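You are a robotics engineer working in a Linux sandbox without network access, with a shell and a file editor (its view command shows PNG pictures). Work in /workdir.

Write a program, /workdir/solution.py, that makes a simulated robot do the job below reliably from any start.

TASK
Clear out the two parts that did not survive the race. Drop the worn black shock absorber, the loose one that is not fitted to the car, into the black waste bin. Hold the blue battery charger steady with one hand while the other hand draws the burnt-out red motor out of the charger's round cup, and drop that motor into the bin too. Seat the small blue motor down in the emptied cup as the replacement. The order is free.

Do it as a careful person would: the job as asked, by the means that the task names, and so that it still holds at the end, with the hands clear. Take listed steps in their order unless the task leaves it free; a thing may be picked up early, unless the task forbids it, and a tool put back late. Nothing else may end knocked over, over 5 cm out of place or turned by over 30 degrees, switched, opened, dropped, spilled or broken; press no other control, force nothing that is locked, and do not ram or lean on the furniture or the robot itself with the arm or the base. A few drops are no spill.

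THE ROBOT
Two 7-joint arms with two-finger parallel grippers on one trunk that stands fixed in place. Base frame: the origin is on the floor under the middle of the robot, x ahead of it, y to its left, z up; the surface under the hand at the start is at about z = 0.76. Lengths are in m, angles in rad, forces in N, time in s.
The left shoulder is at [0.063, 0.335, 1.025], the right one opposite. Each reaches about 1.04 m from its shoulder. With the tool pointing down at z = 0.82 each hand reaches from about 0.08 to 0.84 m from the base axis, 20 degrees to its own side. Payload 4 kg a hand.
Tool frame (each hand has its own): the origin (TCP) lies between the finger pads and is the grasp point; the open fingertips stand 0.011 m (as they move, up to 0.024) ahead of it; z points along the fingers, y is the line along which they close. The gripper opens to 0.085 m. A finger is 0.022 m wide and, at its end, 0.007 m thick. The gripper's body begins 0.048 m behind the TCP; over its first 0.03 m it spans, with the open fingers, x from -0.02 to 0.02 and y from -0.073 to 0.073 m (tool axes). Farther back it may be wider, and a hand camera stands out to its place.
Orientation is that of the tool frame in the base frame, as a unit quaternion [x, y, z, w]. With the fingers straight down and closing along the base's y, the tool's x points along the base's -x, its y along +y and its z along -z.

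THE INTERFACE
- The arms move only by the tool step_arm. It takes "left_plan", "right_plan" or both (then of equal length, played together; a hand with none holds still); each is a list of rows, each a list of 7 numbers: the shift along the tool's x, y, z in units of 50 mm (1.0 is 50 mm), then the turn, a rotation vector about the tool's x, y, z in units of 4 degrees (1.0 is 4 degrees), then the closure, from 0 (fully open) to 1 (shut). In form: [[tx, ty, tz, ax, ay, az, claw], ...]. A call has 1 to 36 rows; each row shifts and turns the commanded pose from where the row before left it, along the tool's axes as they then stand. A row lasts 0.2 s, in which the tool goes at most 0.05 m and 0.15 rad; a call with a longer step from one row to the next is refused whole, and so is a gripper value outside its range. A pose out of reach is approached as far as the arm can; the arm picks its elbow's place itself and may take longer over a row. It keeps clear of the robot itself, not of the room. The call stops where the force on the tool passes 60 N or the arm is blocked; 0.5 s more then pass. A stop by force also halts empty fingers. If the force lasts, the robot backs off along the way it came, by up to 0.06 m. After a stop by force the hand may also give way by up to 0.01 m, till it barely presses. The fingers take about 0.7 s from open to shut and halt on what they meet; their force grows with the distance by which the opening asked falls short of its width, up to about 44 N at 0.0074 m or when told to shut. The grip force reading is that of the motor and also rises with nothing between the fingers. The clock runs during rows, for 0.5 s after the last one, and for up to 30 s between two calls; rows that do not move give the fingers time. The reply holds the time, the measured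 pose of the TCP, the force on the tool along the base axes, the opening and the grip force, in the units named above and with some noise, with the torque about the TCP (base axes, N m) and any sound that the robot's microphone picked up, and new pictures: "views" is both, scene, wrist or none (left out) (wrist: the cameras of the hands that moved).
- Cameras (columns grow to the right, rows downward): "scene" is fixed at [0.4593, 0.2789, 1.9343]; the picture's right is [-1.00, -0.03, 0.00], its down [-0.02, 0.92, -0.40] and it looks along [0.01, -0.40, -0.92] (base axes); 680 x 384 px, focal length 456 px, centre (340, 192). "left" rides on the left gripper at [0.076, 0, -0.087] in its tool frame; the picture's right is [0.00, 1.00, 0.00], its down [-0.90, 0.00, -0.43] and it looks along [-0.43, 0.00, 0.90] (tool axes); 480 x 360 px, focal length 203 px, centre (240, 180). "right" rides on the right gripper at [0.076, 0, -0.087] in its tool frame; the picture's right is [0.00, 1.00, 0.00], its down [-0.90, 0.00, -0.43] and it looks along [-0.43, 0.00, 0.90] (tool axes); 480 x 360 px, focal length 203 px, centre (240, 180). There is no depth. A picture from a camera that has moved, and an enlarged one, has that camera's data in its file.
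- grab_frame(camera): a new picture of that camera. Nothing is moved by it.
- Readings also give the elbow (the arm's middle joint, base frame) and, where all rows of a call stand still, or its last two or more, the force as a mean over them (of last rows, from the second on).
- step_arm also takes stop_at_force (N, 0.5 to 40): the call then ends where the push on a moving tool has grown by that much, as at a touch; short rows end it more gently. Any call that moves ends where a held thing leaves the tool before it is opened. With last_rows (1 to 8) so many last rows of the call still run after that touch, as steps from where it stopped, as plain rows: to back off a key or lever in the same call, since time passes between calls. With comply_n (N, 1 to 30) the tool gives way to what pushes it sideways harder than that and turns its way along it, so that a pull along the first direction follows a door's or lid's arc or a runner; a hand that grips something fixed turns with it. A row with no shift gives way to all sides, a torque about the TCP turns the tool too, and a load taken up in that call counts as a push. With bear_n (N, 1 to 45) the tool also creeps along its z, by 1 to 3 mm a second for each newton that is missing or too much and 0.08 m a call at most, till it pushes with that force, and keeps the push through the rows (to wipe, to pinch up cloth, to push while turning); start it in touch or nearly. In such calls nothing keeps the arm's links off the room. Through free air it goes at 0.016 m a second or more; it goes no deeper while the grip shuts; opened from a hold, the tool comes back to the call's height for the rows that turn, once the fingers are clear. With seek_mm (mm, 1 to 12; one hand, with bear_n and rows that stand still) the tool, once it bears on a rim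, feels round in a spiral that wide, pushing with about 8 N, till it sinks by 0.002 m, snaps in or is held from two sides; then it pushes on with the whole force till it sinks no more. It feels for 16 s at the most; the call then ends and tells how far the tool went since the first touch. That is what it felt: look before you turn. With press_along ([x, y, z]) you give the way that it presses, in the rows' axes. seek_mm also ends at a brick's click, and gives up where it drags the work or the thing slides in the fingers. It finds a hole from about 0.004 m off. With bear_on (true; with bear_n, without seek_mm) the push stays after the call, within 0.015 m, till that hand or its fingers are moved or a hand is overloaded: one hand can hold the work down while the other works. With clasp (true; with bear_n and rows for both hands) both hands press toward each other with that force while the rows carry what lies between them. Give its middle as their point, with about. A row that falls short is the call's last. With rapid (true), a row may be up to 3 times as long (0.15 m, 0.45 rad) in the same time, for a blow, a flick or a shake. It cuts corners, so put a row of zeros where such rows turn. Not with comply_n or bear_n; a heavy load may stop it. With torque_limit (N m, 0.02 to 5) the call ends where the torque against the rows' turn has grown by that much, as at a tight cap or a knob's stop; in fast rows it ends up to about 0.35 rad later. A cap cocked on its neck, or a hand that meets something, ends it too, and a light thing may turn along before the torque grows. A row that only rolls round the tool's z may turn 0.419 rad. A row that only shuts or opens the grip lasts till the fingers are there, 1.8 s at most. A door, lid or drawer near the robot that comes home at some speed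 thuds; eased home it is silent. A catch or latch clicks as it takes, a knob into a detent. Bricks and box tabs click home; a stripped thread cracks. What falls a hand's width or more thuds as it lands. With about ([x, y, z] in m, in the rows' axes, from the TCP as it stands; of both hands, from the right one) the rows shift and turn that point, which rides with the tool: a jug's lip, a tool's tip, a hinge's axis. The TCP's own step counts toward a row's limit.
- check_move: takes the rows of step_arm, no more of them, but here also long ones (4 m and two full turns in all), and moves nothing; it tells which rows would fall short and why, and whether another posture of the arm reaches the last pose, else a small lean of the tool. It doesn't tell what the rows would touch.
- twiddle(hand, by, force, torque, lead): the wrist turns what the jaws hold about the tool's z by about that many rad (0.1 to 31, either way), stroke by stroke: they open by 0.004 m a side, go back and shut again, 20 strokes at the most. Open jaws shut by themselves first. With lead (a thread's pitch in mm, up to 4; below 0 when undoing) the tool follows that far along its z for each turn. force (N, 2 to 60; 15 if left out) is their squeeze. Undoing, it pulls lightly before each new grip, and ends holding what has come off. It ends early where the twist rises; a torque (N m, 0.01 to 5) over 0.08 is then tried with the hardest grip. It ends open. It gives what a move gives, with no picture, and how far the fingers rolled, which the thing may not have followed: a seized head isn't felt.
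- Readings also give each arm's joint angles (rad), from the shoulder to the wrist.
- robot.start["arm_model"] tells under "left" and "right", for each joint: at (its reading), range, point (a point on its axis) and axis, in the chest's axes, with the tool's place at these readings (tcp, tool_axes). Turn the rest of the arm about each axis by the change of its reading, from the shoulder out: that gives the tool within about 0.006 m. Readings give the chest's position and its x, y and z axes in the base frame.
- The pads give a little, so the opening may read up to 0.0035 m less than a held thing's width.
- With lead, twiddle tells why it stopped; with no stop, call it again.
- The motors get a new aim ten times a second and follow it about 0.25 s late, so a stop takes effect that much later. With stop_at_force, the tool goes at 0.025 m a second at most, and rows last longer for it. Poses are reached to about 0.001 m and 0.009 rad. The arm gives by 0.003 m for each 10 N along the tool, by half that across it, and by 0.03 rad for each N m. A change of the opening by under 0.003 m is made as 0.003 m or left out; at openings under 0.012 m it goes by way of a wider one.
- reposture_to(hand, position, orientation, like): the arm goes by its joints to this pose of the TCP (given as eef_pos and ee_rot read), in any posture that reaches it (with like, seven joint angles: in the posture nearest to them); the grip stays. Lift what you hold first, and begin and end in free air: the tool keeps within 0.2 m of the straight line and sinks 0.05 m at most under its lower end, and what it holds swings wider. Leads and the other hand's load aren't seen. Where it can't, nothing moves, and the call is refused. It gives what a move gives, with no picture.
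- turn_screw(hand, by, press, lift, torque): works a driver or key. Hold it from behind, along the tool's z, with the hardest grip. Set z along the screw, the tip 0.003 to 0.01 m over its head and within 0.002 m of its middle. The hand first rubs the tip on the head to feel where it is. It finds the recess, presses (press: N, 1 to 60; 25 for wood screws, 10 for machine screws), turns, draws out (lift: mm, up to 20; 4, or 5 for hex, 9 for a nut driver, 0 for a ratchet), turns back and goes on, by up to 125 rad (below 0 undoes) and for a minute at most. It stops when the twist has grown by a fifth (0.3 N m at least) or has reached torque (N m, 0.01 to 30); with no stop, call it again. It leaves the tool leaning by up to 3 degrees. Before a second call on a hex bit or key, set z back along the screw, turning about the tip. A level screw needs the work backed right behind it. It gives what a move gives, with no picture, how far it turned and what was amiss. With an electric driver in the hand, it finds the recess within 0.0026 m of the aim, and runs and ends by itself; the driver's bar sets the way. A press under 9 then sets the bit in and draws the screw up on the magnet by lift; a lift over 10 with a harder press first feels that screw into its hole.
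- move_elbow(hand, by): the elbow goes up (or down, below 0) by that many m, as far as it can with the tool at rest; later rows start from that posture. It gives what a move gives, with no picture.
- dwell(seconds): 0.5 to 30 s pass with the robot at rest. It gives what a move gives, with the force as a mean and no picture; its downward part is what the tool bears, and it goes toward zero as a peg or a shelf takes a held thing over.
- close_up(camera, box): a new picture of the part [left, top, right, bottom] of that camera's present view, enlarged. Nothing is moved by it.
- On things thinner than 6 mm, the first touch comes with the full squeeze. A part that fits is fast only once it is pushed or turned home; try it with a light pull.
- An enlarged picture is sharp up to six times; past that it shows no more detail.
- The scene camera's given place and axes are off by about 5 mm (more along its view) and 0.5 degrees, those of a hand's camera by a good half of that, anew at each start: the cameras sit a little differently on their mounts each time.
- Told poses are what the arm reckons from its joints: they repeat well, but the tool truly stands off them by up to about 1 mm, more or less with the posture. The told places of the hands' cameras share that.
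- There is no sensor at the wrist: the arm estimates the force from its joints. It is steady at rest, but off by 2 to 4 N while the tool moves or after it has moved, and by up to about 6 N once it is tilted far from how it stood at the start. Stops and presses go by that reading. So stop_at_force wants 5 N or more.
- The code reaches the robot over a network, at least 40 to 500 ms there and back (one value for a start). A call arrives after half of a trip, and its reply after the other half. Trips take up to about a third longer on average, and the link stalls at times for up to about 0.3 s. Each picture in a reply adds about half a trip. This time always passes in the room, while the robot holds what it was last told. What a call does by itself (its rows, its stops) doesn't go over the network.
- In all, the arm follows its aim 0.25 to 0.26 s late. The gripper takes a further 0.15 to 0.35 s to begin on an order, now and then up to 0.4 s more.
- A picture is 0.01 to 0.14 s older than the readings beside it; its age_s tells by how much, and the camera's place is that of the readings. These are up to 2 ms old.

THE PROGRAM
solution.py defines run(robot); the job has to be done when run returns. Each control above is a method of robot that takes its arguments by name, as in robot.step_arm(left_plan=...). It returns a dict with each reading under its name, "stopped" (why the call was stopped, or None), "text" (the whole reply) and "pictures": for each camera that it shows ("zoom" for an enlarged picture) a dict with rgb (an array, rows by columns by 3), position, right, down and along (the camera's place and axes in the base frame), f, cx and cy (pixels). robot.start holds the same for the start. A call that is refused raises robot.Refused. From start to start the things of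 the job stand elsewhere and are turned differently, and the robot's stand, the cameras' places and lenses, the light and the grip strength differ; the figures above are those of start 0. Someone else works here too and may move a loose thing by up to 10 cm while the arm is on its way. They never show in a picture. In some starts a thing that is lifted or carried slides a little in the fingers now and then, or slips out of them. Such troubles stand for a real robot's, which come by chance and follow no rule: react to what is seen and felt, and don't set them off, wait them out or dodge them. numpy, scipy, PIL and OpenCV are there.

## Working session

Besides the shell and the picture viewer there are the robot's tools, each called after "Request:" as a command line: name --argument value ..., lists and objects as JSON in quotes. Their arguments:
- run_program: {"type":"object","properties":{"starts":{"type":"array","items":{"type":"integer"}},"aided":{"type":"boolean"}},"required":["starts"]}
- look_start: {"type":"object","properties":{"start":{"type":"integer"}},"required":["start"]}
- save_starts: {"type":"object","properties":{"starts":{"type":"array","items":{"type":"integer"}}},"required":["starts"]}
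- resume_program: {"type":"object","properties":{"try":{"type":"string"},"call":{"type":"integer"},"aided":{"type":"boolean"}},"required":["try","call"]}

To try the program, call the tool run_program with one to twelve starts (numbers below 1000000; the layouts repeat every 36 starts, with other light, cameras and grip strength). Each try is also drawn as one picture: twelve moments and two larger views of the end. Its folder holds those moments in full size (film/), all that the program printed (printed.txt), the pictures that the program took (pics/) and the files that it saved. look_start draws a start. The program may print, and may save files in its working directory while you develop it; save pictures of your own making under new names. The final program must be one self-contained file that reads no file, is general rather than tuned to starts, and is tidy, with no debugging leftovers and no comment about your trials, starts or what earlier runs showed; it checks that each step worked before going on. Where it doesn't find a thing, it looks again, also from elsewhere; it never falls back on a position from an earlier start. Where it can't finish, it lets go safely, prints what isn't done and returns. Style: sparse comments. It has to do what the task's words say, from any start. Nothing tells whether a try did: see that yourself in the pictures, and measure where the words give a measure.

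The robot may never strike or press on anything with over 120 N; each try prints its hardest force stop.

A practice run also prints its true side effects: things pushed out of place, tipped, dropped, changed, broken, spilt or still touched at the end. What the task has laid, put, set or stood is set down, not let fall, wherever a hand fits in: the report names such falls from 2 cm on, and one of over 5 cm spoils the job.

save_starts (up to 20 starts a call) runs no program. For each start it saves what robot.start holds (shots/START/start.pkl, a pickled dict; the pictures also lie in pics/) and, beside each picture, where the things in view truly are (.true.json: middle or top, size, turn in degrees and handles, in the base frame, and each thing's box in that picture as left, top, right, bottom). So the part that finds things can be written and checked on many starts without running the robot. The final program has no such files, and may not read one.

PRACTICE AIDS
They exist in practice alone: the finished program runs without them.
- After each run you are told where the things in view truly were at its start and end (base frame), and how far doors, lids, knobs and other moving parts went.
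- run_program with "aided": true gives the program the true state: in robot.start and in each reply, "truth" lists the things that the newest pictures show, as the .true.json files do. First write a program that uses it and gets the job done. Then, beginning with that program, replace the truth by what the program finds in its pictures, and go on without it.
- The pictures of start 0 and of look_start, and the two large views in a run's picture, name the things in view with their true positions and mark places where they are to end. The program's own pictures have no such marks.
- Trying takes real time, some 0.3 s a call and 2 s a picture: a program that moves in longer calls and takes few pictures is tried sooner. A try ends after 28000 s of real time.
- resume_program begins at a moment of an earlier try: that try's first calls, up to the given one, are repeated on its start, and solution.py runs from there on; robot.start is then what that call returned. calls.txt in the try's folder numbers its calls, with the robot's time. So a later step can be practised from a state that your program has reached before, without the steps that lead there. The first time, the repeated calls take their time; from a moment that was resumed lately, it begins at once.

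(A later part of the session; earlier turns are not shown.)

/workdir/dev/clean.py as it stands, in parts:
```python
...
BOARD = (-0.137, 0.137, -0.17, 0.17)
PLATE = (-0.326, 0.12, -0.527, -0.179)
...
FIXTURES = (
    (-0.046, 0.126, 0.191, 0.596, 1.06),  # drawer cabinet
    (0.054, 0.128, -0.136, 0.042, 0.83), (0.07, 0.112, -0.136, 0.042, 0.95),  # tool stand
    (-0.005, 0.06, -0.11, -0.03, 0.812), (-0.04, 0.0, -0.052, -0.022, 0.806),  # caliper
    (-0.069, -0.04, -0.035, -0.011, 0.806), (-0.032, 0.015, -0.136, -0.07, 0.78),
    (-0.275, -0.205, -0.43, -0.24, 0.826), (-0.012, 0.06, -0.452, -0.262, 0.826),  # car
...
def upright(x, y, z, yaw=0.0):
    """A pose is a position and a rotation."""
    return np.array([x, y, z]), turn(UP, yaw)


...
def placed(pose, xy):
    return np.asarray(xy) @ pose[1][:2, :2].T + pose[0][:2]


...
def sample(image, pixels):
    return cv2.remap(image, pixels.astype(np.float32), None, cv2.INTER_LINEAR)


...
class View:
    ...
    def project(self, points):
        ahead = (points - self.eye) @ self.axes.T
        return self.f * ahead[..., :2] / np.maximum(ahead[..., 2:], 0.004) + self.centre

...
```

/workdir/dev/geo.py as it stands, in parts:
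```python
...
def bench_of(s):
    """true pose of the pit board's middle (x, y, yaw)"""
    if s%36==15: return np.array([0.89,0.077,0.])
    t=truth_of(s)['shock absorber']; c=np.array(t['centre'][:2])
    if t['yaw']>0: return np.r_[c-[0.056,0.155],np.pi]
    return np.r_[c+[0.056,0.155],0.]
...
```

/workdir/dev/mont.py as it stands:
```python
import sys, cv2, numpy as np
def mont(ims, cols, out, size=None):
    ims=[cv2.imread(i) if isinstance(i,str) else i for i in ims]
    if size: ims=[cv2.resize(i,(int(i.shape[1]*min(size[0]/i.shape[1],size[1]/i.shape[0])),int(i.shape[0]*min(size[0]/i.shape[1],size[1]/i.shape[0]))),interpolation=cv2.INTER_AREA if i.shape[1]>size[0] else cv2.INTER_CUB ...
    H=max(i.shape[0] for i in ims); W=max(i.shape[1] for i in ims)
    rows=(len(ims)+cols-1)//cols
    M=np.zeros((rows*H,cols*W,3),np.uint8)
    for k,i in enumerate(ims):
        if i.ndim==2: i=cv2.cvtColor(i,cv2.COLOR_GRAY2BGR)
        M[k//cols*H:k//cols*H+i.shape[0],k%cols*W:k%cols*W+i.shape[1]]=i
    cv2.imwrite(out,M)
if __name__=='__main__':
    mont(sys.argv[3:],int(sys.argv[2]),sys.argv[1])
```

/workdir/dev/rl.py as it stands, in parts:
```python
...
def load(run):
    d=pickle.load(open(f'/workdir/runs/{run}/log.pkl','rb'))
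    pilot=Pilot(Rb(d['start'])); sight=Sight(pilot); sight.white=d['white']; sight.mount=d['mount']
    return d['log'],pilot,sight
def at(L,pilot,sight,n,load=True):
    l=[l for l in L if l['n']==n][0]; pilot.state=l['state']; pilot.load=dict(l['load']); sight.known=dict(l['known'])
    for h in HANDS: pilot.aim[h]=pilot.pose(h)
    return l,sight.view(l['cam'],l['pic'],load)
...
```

View /workdir/v/rl.png

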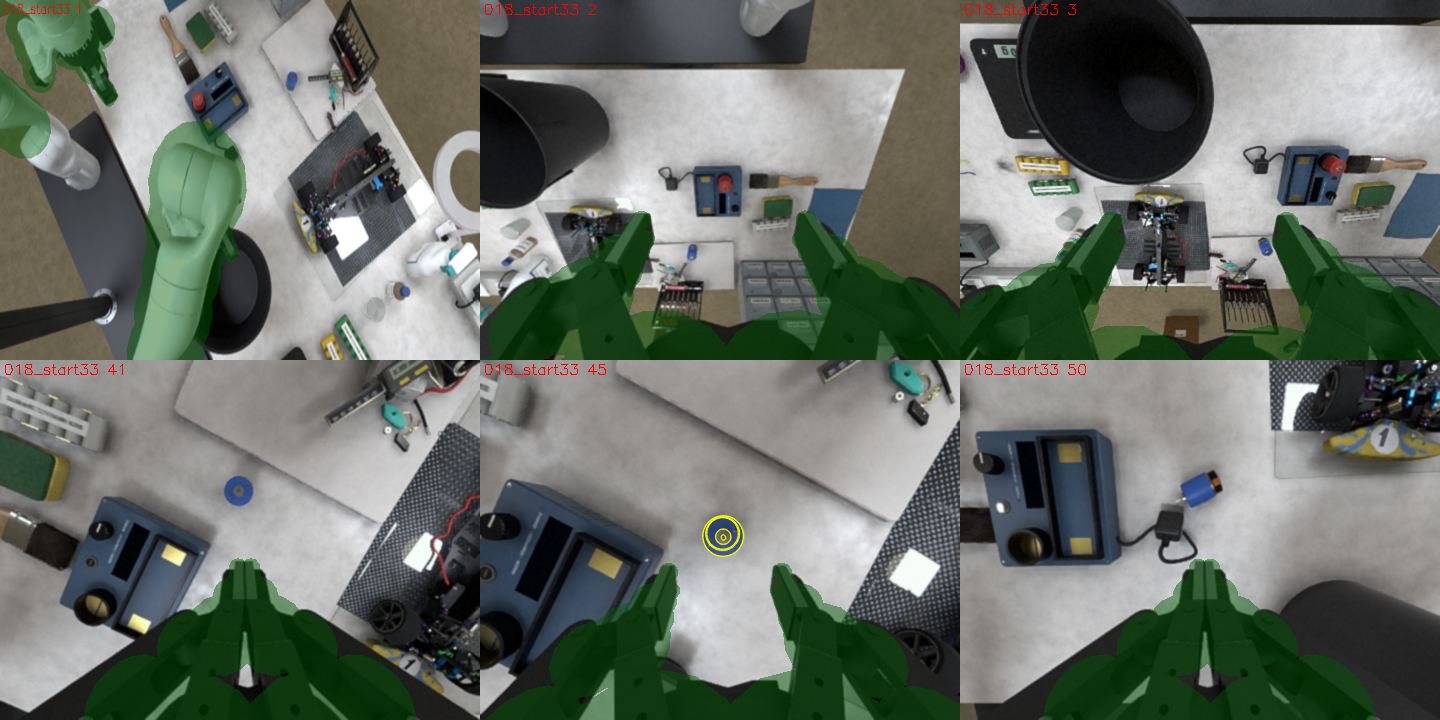

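```bash
cd /workdir && cut -c1-130 runs/018_start31/dbg.txt | grep -v lumps | sed -n '9,95p'; python dev/rl.py 018_start31 16 17 26 27 34 58 017_start23 5 13 018_start53 27
```

```text
 = blue pic6 [0.793 0.198 0.800] ax[0.00 0.00 1.00] err[0.8 0.2 0.0] true yaw63 tilt0
= red pic6 [0.572 0.055 0.829] ax[0.00 0.00 1.00] err[5.9 2.1 0.0] true yaw-16 tilt0
discard shock t=15
 search shock t=15
  look_down_on [0.842 0.026 0.793] t=15
   -> left
  = shock pic8 [0.834 -0.076 0.781] ax[-0.15 -0.99 0.00] err[-0.0 1.5 0.0] true yaw-90 tilt0
 pick_up shock t=18
  close_in shock t=18
   come_to l [0.829 -0.066 0.800] az-69 t45 w36 m-0.9 t=18
   = shock pic10 [0.834 -0.078 0.781] ax[-0.15 -0.99 -0.00] err[0.5 -0.1 0.0] true yaw-90 tilt0
   come_to l [0.829 -0.067 0.800] az-69 t45 w36 m-0.7 t=26
  pinch l [0.829 -0.067 0.800] az-69 t45 w36 m-0.7 t=28
   -> width 0.0164
 throw_away  t=36
  carry  t=36
   park right t=36
   # step_arm 42.4 ['stopped in row 6 (left hand): the held thing left the tool; the commanded pose is now the measured one']
   !! Upset the shock absorber slipped out of the fingers
discard shock t=46
 search shock t=46
  look_down_on [0.699 -0.092 0.793] t=46
   -> left
  NOT SEEN shock pic15
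  look_down_on [0.712 -0.224 0.793] t=50
   -> right
  NOT SEEN shock pic16
  look_down_on [0.842 0.026 0.793] t=56
   -> left
  = shock pic18 [0.756 -0.090 0.768] ax[0.12 -0.99 0.00] err[-0.4 1.1 0.0] true yaw-76 tilt36
 pick_up shock t=58
  close_in shock t=58
   !! NoWay no hand can get at the shock absorber
  push_out  t=58
   close_in shock t=58
    come_to l [0.746 -0.132 0.794] az-57 t24v w0 m0.4 t=58
    = shock pic20 [0.756 -0.091 0.768] ax[0.12 -0.99 0.00] err[0.3 0.3 0.0] true yaw-76 tilt36
    come_to l [0.747 -0.132 0.794] az-57 t24v w0 m0.7 t=70
   = shock pic22 [0.748 -0.006 0.768] ax[0.41 -0.91 -0.00] err[0.0 -0.3 0.0] true yaw-59 tilt36
   close_in shock t=82
    come_to l [0.741 -0.050 0.793] az-66 t16v w0 m1.0 t=82
    = shock pic24 [0.748 -0.006 0.768] ax[0.41 -0.91 0.00] err[-0.1 -0.3 0.0] true yaw-59 tilt36
    come_to l [0.738 -0.054 0.792] az-20 t15v w0 m1.1 t=86
   NOT SEEN shock pic26
   search shock t=100
    forget shock pic26
    look_down_on [0.748 -0.006 0.793] t=100
     -> right
    = shock pic29 [0.750 0.072 0.781] ax[0.03 -1.00 0.00] err[-0.7 -3.9 13.0] true yaw-80 tilt36
  close_in shock t=104
   come_to l [0.750 0.081 0.801] az-83 t15v w56 m0.9 t=104
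   = shock pic31 [0.750 0.088 0.781] ax[0.03 -1.00 -0.00] err[-1.5 12.5 13.0] true yaw-80 tilt36
   come_to l [0.749 0.094 0.800] az-83 t5v w56 m1.2 t=113
  pinch l [0.749 0.094 0.800] az-83 t5v w56 m1.2 t=119
   !! Trouble the grip missed the shock absorber
discard red t=129
 draw_red  t=129
  close_in charger t=129
   come_to l [0.463 0.147 0.827] az-104 t5v w22 m6.1 t=129
   = charger pic35 [0.520 0.086 0.800] yaw-16 err[0.5 -2.5] true yaw-16 tilt0
   come_to l [0.460 0.145 0.827] az-106 t5v w22 m6.4 t=139
  pinch l [0.460 0.145 0.827] az-106 t5v w22 m6.4 t=141
   -> width 0.0040
  close_in red t=148
   come_to r [0.566 0.046 0.851] az90 t20 w60 m1.5 t=148
   = red pic39 [0.566 0.052 0.827] ax[0.00 0.00 1.00] err[0.5 -1.2 -2.0] true yaw-16 tilt0
   come_to r [0.566 0.048 0.849] az90 t20 w60 m1.6 t=154
  pinch r [0.566 0.048 0.849] az90 t20 w60 m1.6 t=156
   -> width 0.0357
 throw_away  t=168
  carry  t=168
   -> [0.320 -0.200 1.100] tilt 0
  = bin pic43 [0.326 -0.200 0.760] yaw0 err[2.0 -5.0] true yaw140 tilt0
  lower_into_bin  t=174
   -> [0.326 -0.220 0.850]
seat_blue  t=184
 pick_up blue t=184
  close_in blue t=184
   come_to l [0.790 0.196 0.822] az30 t20 w60 m2.5 t=184
   = blue pic45 [0.793 0.198 0.800] ax[0.00 0.00 1.00] err[0.5 -0.0 0.0] true yaw63 tilt0
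   come_to l [0.790 0.196 0.822] az30 t20 w60 m2.6 t=196
  pinch l [0.790 0.196 0.822] az30 t20 w60 m2.6 t=200
   -> width 0.0353
 hover  t=209
  carry  t=209
   -> [0.563 0.048 0.911] tilt 20
 lower_into_cup  t=213
```

View /workdir/v/rl.png

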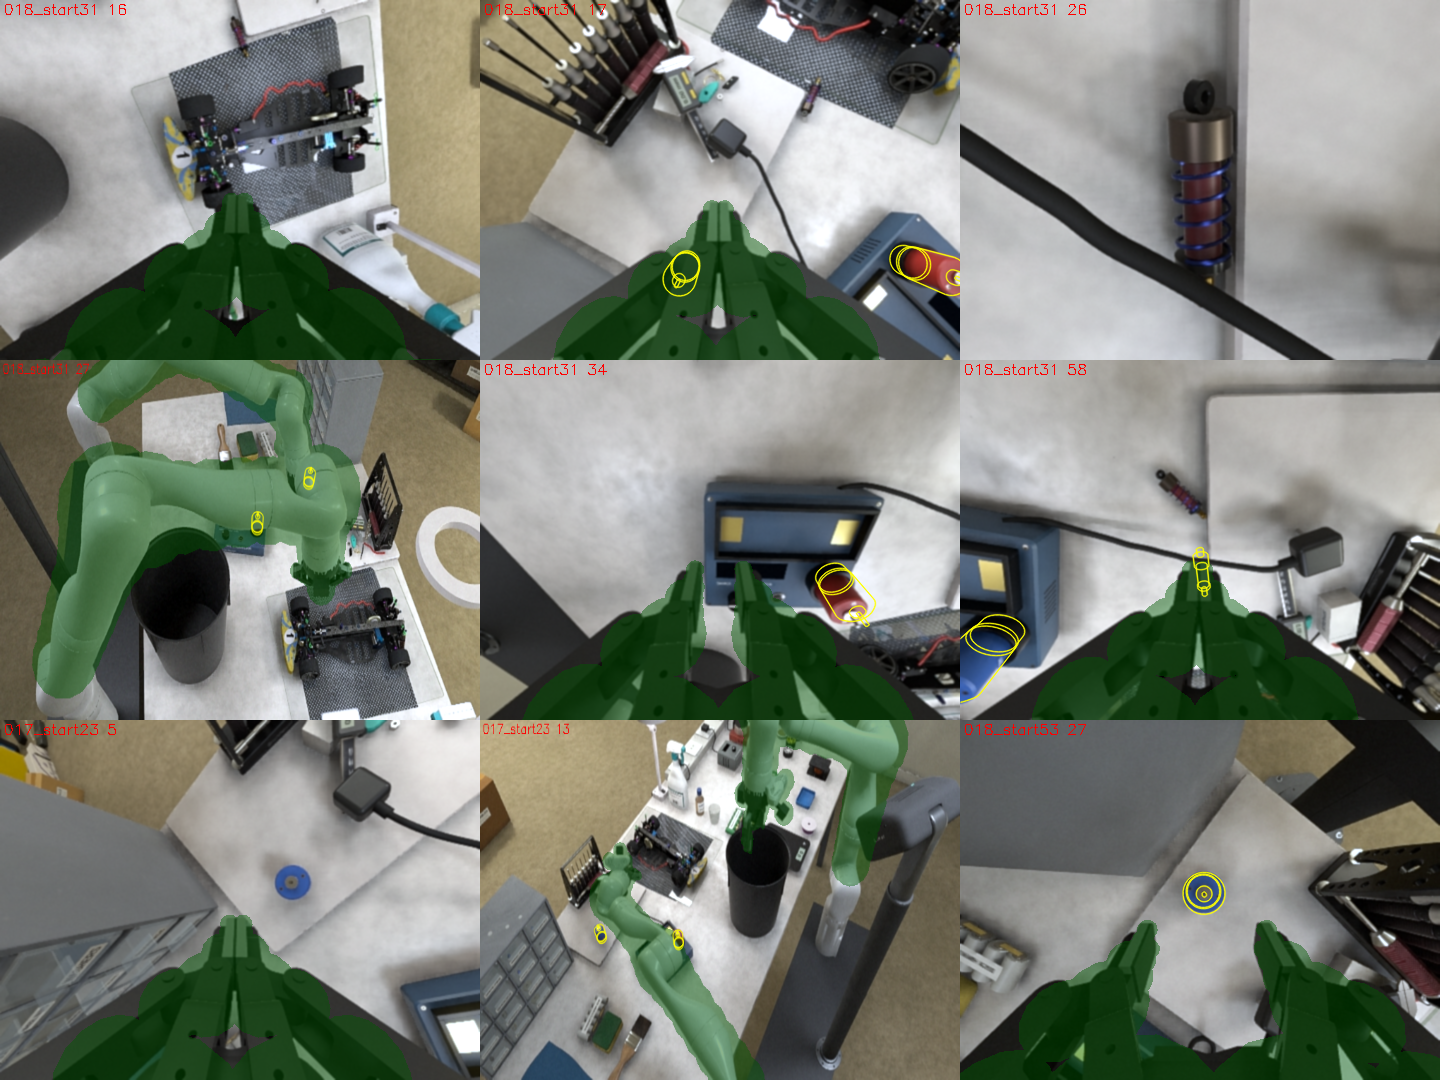

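```bash
cd /workdir && cat > dev/q7.py <<'E'
import sys,re,glob; A=sys.argv[1:]; sys.argv=sys.argv[:1]
exec(open('/workdir/dev/rl.py').read().split("if __name__")[0])
from geo import bench_of
ims=[]
for run,n in zip(A[::2],A[1::2]):
    L,pilot,sight=load(run); l,v=at(L,pilot,sight,int(n)); b=bench_of(int(run.split('start')[1])%36); B=upright(b[0],b[1],0.76,b[2])
    s=1600; u,w=np.meshgrid(np.arange(-0.25,0.15,1/s),np.arange(0.25,-0.25,-1/s))
    P=np.dstack([placed(B,np.dstack([u,w])),0*u+0.773])
    im=np.clip(sample(v.colour,v.project(P))[:,:,::-1]*220,0,255).astype(np.uint8).copy()
    def px(x,y): return int((x+0.25)*s),int((0.25-y)*s)
    for r in (BOARD,PLATE,*FIXTURES[:7]): cv2.rectangle(im,px(r[0],r[2]),px(r[1],r[3]),(0,0,255),1)
    ims.append(im); print(run,np.round(sight.known['bench'][0],3),b)
cv2.imwrite('v/a.png',np.hstack(ims))
E
python dev/q7.py 018_start31 17 018_start33 41 018_start31 58
```

```text
018_start31 [0.892 0.076 0.76 ] [0.89  0.077 0.   ]
018_start33 [0.892 0.128 0.76 ] [0.89  0.127 0.   ]
018_start31 [0.892 0.076 0.76 ] [0.89  0.077 0.   ]
```

View /workdir/v/a.png

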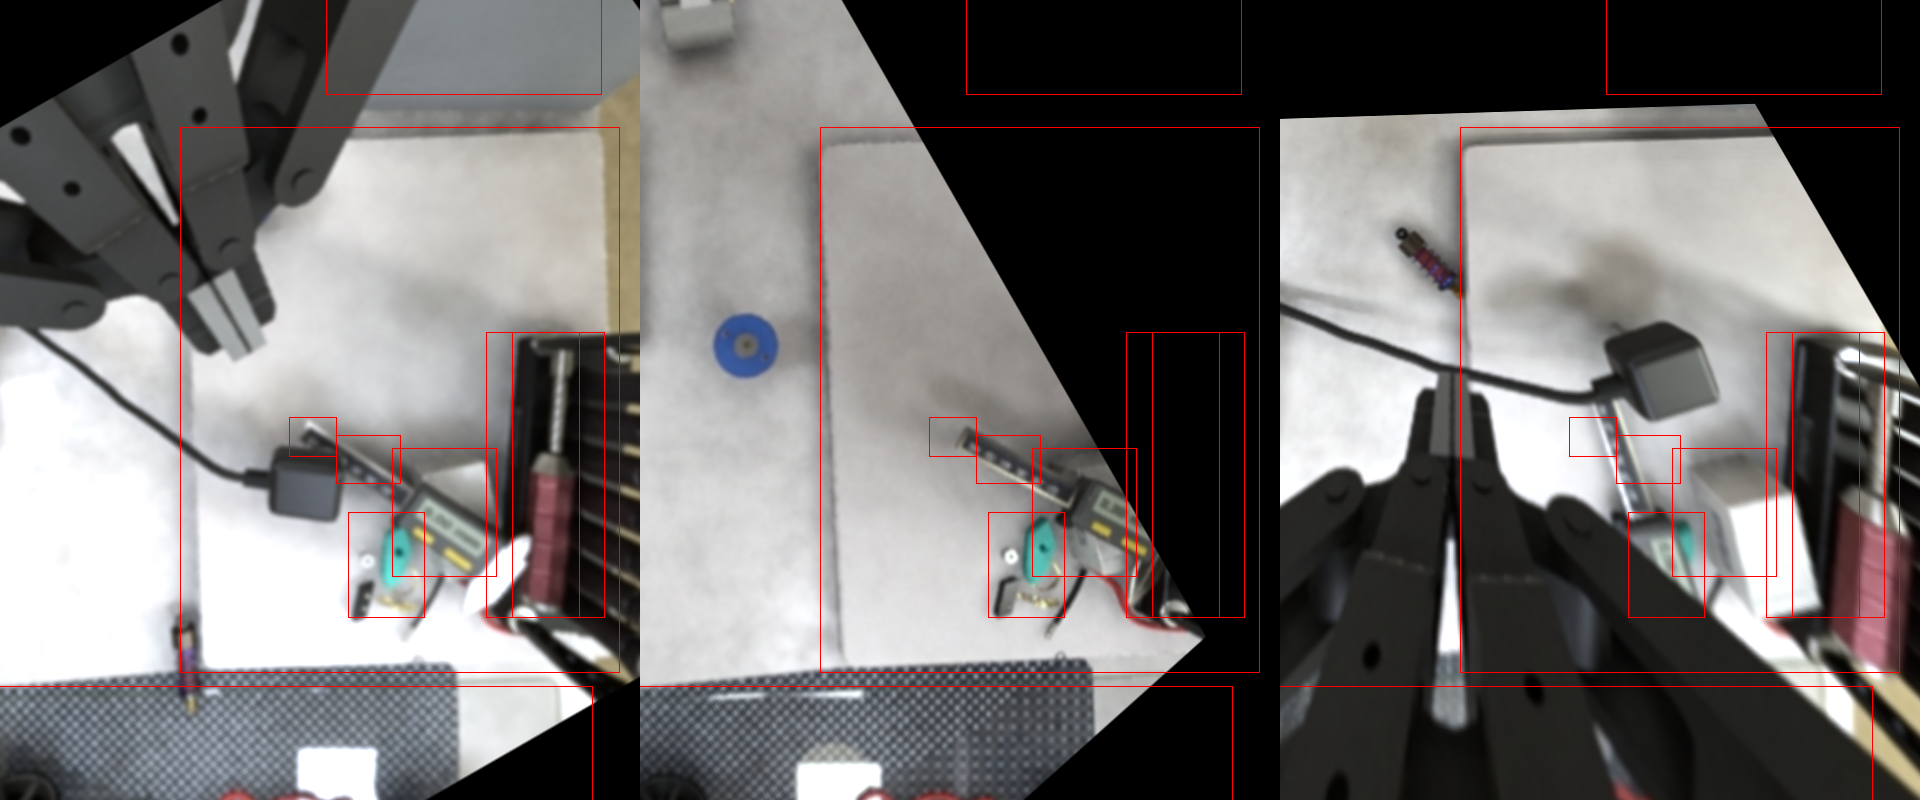

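```bash
cd /workdir && cut -c1-130 runs/018_start31/dbg.txt | grep -v lumps | sed -n '96,140p'; python - <<'E'
import pickle
L=pickle.load(open('/workdir/runs/018_start31/log.pkl','rb'))['log']
last={}
for l in L:
    for t in l['truth'] or []:
        if t['name'] in('charger plug','digital caliper','shock absorber') and 'centre' in t:
            s=(t['centre'],t['yaw'],t['tilt'])
            if l['n']>30: print(l['n'],round(l['state']['t']),t['name'][:7],s) if last.get(t['name'])!=s or t['name']!='shock absorber' else 0
            last[t['name']]=s
E
python dev/rl.py 018_start31 42 44 46 48 52 54
```

```text
  in_hand  t=213
   -> pic49 moved [-0.3 1.1 -0.1] [0.567 0.050 0.889] ax[-0.00 -0.00 1.00] err[0.6 0.0 0.4] true yaw68 tilt0
  = charger pic50 [0.518 0.090 0.800] yaw-16 err[-0.7 1.0] true yaw-16 tilt0
  # step_arm 216.6 ["stopped in row 4 (left hand): the force on the tool changed by as much as was asked; the commanded pose now l
  -> True base [0.5650 0.0539 0.8089] F[-0.5 -0.7 0.2]
 = blue pic50 [0.565 0.054 0.836] ax[0.00 -0.00 1.00] err[-1.0 3.8 -53.1] true yaw68 tilt0
 = charger pic52 [0.519 0.090 0.800] yaw-16 err[0.2 1.1] true yaw-16 tilt0
 = blue pic53 [0.566 0.054 0.827] ax[0.00 0.00 1.00] err[0.1 -0.3 -2.0] true yaw71 tilt0
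discard shock t=220
 pick_up shock t=220
  close_in shock t=220
   come_to l [0.749 0.090 0.800] az-83 t10 w56 m1.0 t=220
   = shock pic55 [0.750 0.075 0.768] ax[0.03 -1.00 0.00] err[0.1 -0.8 0.0] true yaw-81 tilt36
   !! NoWay no hand can get at the shock absorber
  push_out  t=234
   close_in shock t=234
    come_to l [0.743 0.025 0.791] az0 t7 w0 m1.0 t=234
    = shock pic57 [0.752 0.076 0.768] ax[0.09 -1.00 0.00] err[1.8 0.3 0.0] true yaw-81 tilt36
    come_to l [0.745 0.026 0.791] az0 t7 w0 m1.3 t=247
   = shock pic59 [0.733 0.162 0.768] ax[0.69 -0.72 0.00] err[0.1 1.2 0.0] true yaw-39 tilt34
  close_in shock t=259
   come_to l [0.730 0.165 0.786] az0 t0 w36 m0.9 t=259
   = shock pic61 [0.733 0.161 0.768] ax[0.70 -0.72 0.00] err[0.2 0.3 0.0] true yaw-39 tilt34
   come_to l [0.730 0.164 0.786] az0 t0 w36 m1.0 t=267
  pinch l [0.730 0.164 0.786] az0 t0 w36 m1.0 t=270
   -> width 0.0161
 throw_away  t=278
  carry  t=278
   park right t=278
   -> [0.332 -0.176 1.100] tilt 0
  = bin pic65 [0.320 -0.197 0.760] yaw0 err[-4.0 -2.0] true yaw140 tilt0
  lower_into_bin  t=292
   -> [0.320 -0.197 0.970]
  # step_arm 297.4 ['heard: thud']
park left t=302
end t 304.7 cpu 57
31 113 charger ([0.828, 0.037, 0.796], -93.0, 19)
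31 113 digital ([0.882, 0.013, 0.797], -90.0, 24)
32 119 charger ([0.828, 0.037, 0.796], -93.0, 19)
32 119 digital ([0.882, 0.013, 0.797], -90.0, 24)
33 122 charger ([0.828, 0.037, 0.796], -93.0, 19)
33 122 digital ([0.882, 0.013, 0.797], -90.0, 24)
34 139 shock a ([0.75, 0.076, 0.768], -81.0, 36)
34 139 charger ([0.823, 0.038, 0.794], -90.0, 11)
35 139 charger ([0.823, 0.038, 0.794], -90.0, 11)
36 141 charger ([0.823, 0.038, 0.794], -90.0, 11)
37 144 charger ([0.823, 0.038, 0.794], -90.0, 11)
38 154 charger ([0.823, 0.038, 0.794], -90.0, 11)
39 154 charger ([0.823, 0.038, 0.794], -90.0, 11)
40 156 charger ([0.823, 0.038, 0.794], -90.0, 11)
41 158 charger ([0.823, 0.038, 0.794], -90.0, 11)
42 168 charger ([0.823, 0.038, 0.794], -90.0, 11)
43 174 charger ([0.823, 0.038, 0.794], -90.0, 11)
44 196 charger ([0.823, 0.038, 0.794], -90.0, 11)
44 196 digital ([0.882, 0.013, 0.797], -90.0, 24)
45 196 charger ([0.823, 0.038, 0.794], -90.0, 11)
45 196 digital ([0.882, 0.013, 0.797], -90.0, 24)
46 200 charger ([0.823, 0.038, 0.794], -90.0, 11)
46 200 digital ([0.882, 0.013, 0.797], -90.0, 24)
47 202 charger ([0.823, 0.038, 0.794], -90.0, 11)
47 202 digital ([0.882, 0.013, 0.797], -90.0, 24)
48 213 charger ([0.823, 0.038, 0.794], -90.0, 11)
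49 213 charger ([0.823, 0.038, 0.794], -90.0, 11)
50 213 charger ([0.823, 0.038, 0.794], -90.0, 11)
51 220 charger ([0.823, 0.038, 0.794], -90.0, 11)
52 220 charger ([0.823, 0.038, 0.794], -90.0, 11)
53 220 charger ([0.823, 0.038, 0.794], -90.0, 11)
54 234 charger ([0.823, 0.038, 0.794], -90.0, 11)
54 234 digital ([0.882, 0.013, 0.797], -90.0, 24)
55 234 charger ([0.823, 0.038, 0.794], -90.0, 11)
55 234 digital ([0.882, 0.013, 0.797], -90.0, 24)
56 247 charger ([0.823, 0.038, 0.794], -90.0, 11)
56 247 digital ([0.882, 0.013, 0.797], -90.0, 24)
57 247 charger ([0.823, 0.038, 0.794], -90.0, 11)
57 247 digital ([0.882, 0.013, 0.797], -90.0, 24)
58 259 shock a ([0.733, 0.161, 0.768], -39.0, 34)
58 259 charger ([0.85, 0.116, 0.795], -70.0, 2)
58 259 digital ([0.85, 0.01, 0.782], -134.0, 8)
59 259 charger ([0.85, 0.116, 0.795], -70.0, 2)
59 259 digital ([0.85, 0.01, 0.782], -134.0, 8)
60 267 charger ([0.85, 0.116, 0.795], -70.0, 2)
60 267 digital ([0.85, 0.01, 0.782], -134.0, 8)
61 267 charger ([0.85, 0.116, 0.795], -70.0, 2)
61 267 digital ([0.85, 0.01, 0.782], -134.0, 8)
62 270 charger ([0.85, 0.116, 0.795], -70.0, 2)
62 270 digital ([0.85, 0.01, 0.782], -134.0, 8)
63 273 charger ([0.85, 0.116, 0.795], -70.0, 2)
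63 273 digital ([0.85, 0.01, 0.782], -134.0, 8)
64 278 shock a ([0.734, 0.162, 0.829], -35.0, 41)
64 278 charger ([0.85, 0.116, 0.795], -70.0, 3)
64 278 digital ([0.85, 0.01, 0.782], -134.0, 8)
65 292 shock a ([0.331, -0.18, 1.083], -99.0, 41)
```

View /workdir/v/rl.png

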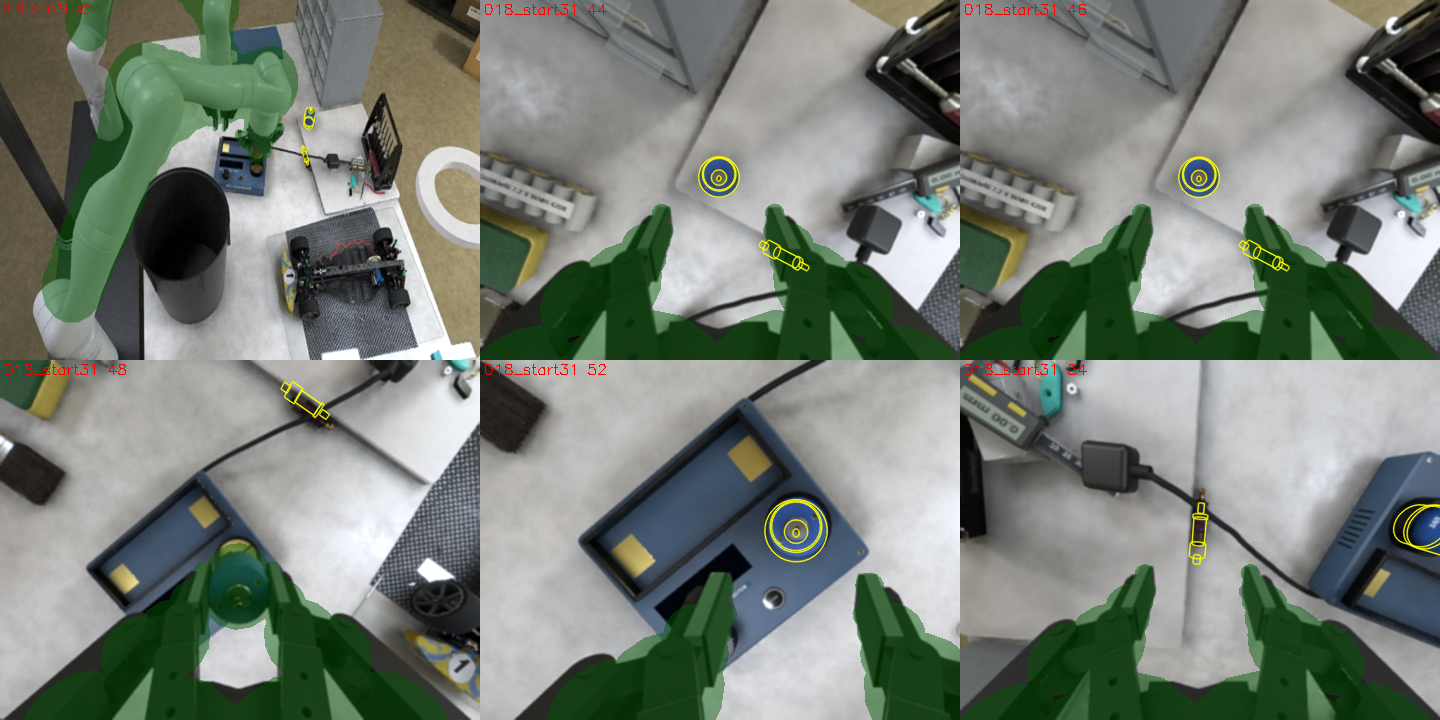

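```bash
cd /workdir && cut -c1-170 runs/018_start33/dbg.txt | grep -v lumps | sed -n '/discard red/,/seat_blue/p' | head -50; cut -c1-170 runs/018_start28/dbg.txt | sed -n '/throw_away/,+6p'; python - <<'E'
import pickle
L=pickle.load(open('/workdir/runs/018_start28/log.pkl','rb'))['log']
last=None
for l in L:
    for t in l['truth'] or []:
        if t['name']=='waste bin' and 'centre' in t and t['centre']!=last: last=t['centre']; print(l['n'],l['state']['t'],last)
E
```

```text
discard red t=58
 draw_red  t=58
  close_in charger t=58
   come_to r [0.608 0.183 0.828] az90 t30 w22 m5.5 t=58
    park left t=63
   = charger pic13 [0.532 0.232 0.800] yaw-179 err[-0.2 1.7] true yaw-179 tilt0
   come_to r [0.606 0.185 0.828] az91 t30 w22 m5.6 t=73
  pinch r [0.606 0.185 0.828] az91 t30 w22 m5.6 t=77
   -> width 0.0040
  close_in red t=85
   come_to l [0.474 0.250 0.851] az50 t20 w60 m1.3 t=85
   = red pic17 [0.477 0.252 0.827] ax[0.00 0.00 1.00] err[0.0 1.1 -2.0] true yaw-179 tilt0
   come_to l [0.475 0.249 0.849] az60 t20 w60 m1.6 t=96
  pinch l [0.475 0.249 0.849] az60 t20 w60 m1.6 t=100
   -> width 0.0353
  # step_arm 108.8 ['stopped in row 7 (left hand): the held thing left the tool; the commanded pose is now the measured one']
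  !! Upset the red motor slipped out of the fingers
discard red t=116
 search red t=116
  look_down_on [0.475 0.249 0.793] t=116
   -> left
  = red pic22 [0.477 0.250 0.827] ax[0.00 0.00 1.00] err[0.7 1.5 -2.0] true yaw-179 tilt0
 draw_red  t=119
  close_in charger t=119
   come_to r [0.606 0.185 0.828] az91 t30 w22 m5.6 t=119
   = charger pic24 [0.532 0.232 0.800] yaw-179 err[-0.1 1.7] true yaw-179 tilt0
   come_to r [0.606 0.185 0.828] az91 t30 w22 m5.7 t=124
  pinch r [0.606 0.185 0.828] az91 t30 w22 m5.7 t=128
   !! Trouble the grip missed the charger
discard red t=134
 draw_red  t=134
  close_in charger t=134
   come_to l [0.606 0.195 0.826] az0 t0 w22 m5.2 t=134
    park right t=138
   = charger pic27 [0.532 0.230 0.800] yaw-179 err[-0.1 0.4] true yaw-179 tilt0
   come_to l [0.606 0.194 0.826] az0 t0 w22 m5.2 t=146
  pinch l [0.606 0.194 0.826] az0 t0 w22 m5.2 t=149
   -> width 0.0040
  close_in red t=158
   come_to r [0.473 0.248 0.851] az40 t25 w60 m1.3 t=158
   = red pic31 [0.477 0.249 0.827] ax[0.00 0.00 1.00] err[0.9 -0.1 -2.0] true yaw-179 tilt0
   come_to r [0.474 0.246 0.849] az40 t25 w60 m1.5 t=168
  pinch r [0.474 0.246 0.849] az40 t25 w60 m1.5 t=171
   -> width 0.0357
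 throw_away  t=184
  carry  t=184
   park left t=184
   -> [0.315 -0.173 1.100] tilt 0
  = bin pic35 [0.315 -0.188 0.760] yaw0 err[1.0 -6.0] true yaw78 tilt0
  lower_into_bin  t=195
 throw_away  t=54
  carry  t=54
   -> [0.395 -0.210 1.100] tilt 15
  = bin pic15 [0.398 -0.195 0.760] yaw0 err[2.0 5.0] true yaw155 tilt0
  lower_into_bin  t=62
   -> [0.398 -0.205 0.950]
  # step_arm 66.5 ['heard: thud']
 throw_away  t=128
  = bin pic24 [0.360 -0.250 0.760] yaw0 err[-36.0 -50.0] true yaw155 tilt0
  carry  t=128
   park right t=128
   -> [0.360 -0.250 1.100] tilt 15
  lower_into_bin  t=142
   -> [0.360 -0.260 0.850]
1 0.0 [0.396, -0.2, 0.895]
27 171.1 [0.376, -0.216, 0.895]
```

```bash
cd /workdir; ls; ls dev runs | head -100; wc -l dev/p*.py; cat dev/build.sh
```

```text
dev
pics
runs
shots
solution.py
start0
v
dev:
aided.py
allfake.sh
base0.py
brief.sh
build.sh
c1.py
clean.py
ed.py
exp.py
fake.py
geo.py
gr.py
harness.py
kin0.py
logs.py
mont.py
old
p1_model.py
p2_pilot.py
p3_vision.py
p3b_sight.py
p4_job.py
q1.py
q2.py
q3.py
q4.py
q5.py
q6.py
q7.py
rl.py
t1.py
t2.py
vt.py
vt1.py
vt2.py
vt3.py
vt4.py
vt5.py
vt6.py
vt7.py
vt8.py
vt9.py
x1.py

runs:
003_start0
004_start0
005_start0
006_start0
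007_start0
008_start0
008_start1
008_start5
008_start8
009_start10
009_start11
009_start2
009_start3
009_start4
009_start6
009_start7
009_start9
010_start0
011_start11
011_start12
011_start13
011_start14
011_start3
011_start4
012_start4
013_start11
013_start13
013_start15
013_start3
013_start4
014_start15
015_start15
016_start15
016_start27
016_start29
016_start34
016_start6
016_start8
017_start16
017_start17
017_start18
017_start19
017_start20
017_start21
017_start22
017_start23
018_start24
018_start25
018_start26
018_start28
018_start30
018_start31
018_start32
018_start33
  284 dev/p1_model.py
  224 dev/p2_pilot.py
  321 dev/p3_vision.py
  308 dev/p3b_sight.py
  621 dev/p4_job.py
 1758 total
#!/bin/bash
cd /workdir
cat dev/p1_model.py dev/p2_pilot.py dev/p3_vision.py dev/p3b_sight.py dev/p4_job.py > dev/clean.py
if [ "$1" = final ]; then cp dev/clean.py solution.py; else cat dev/clean.py dev/harness.py > solution.py; fi
python -m py_compile solution.py && wc -l dev/clean.py; rm -rf __pycache__
```

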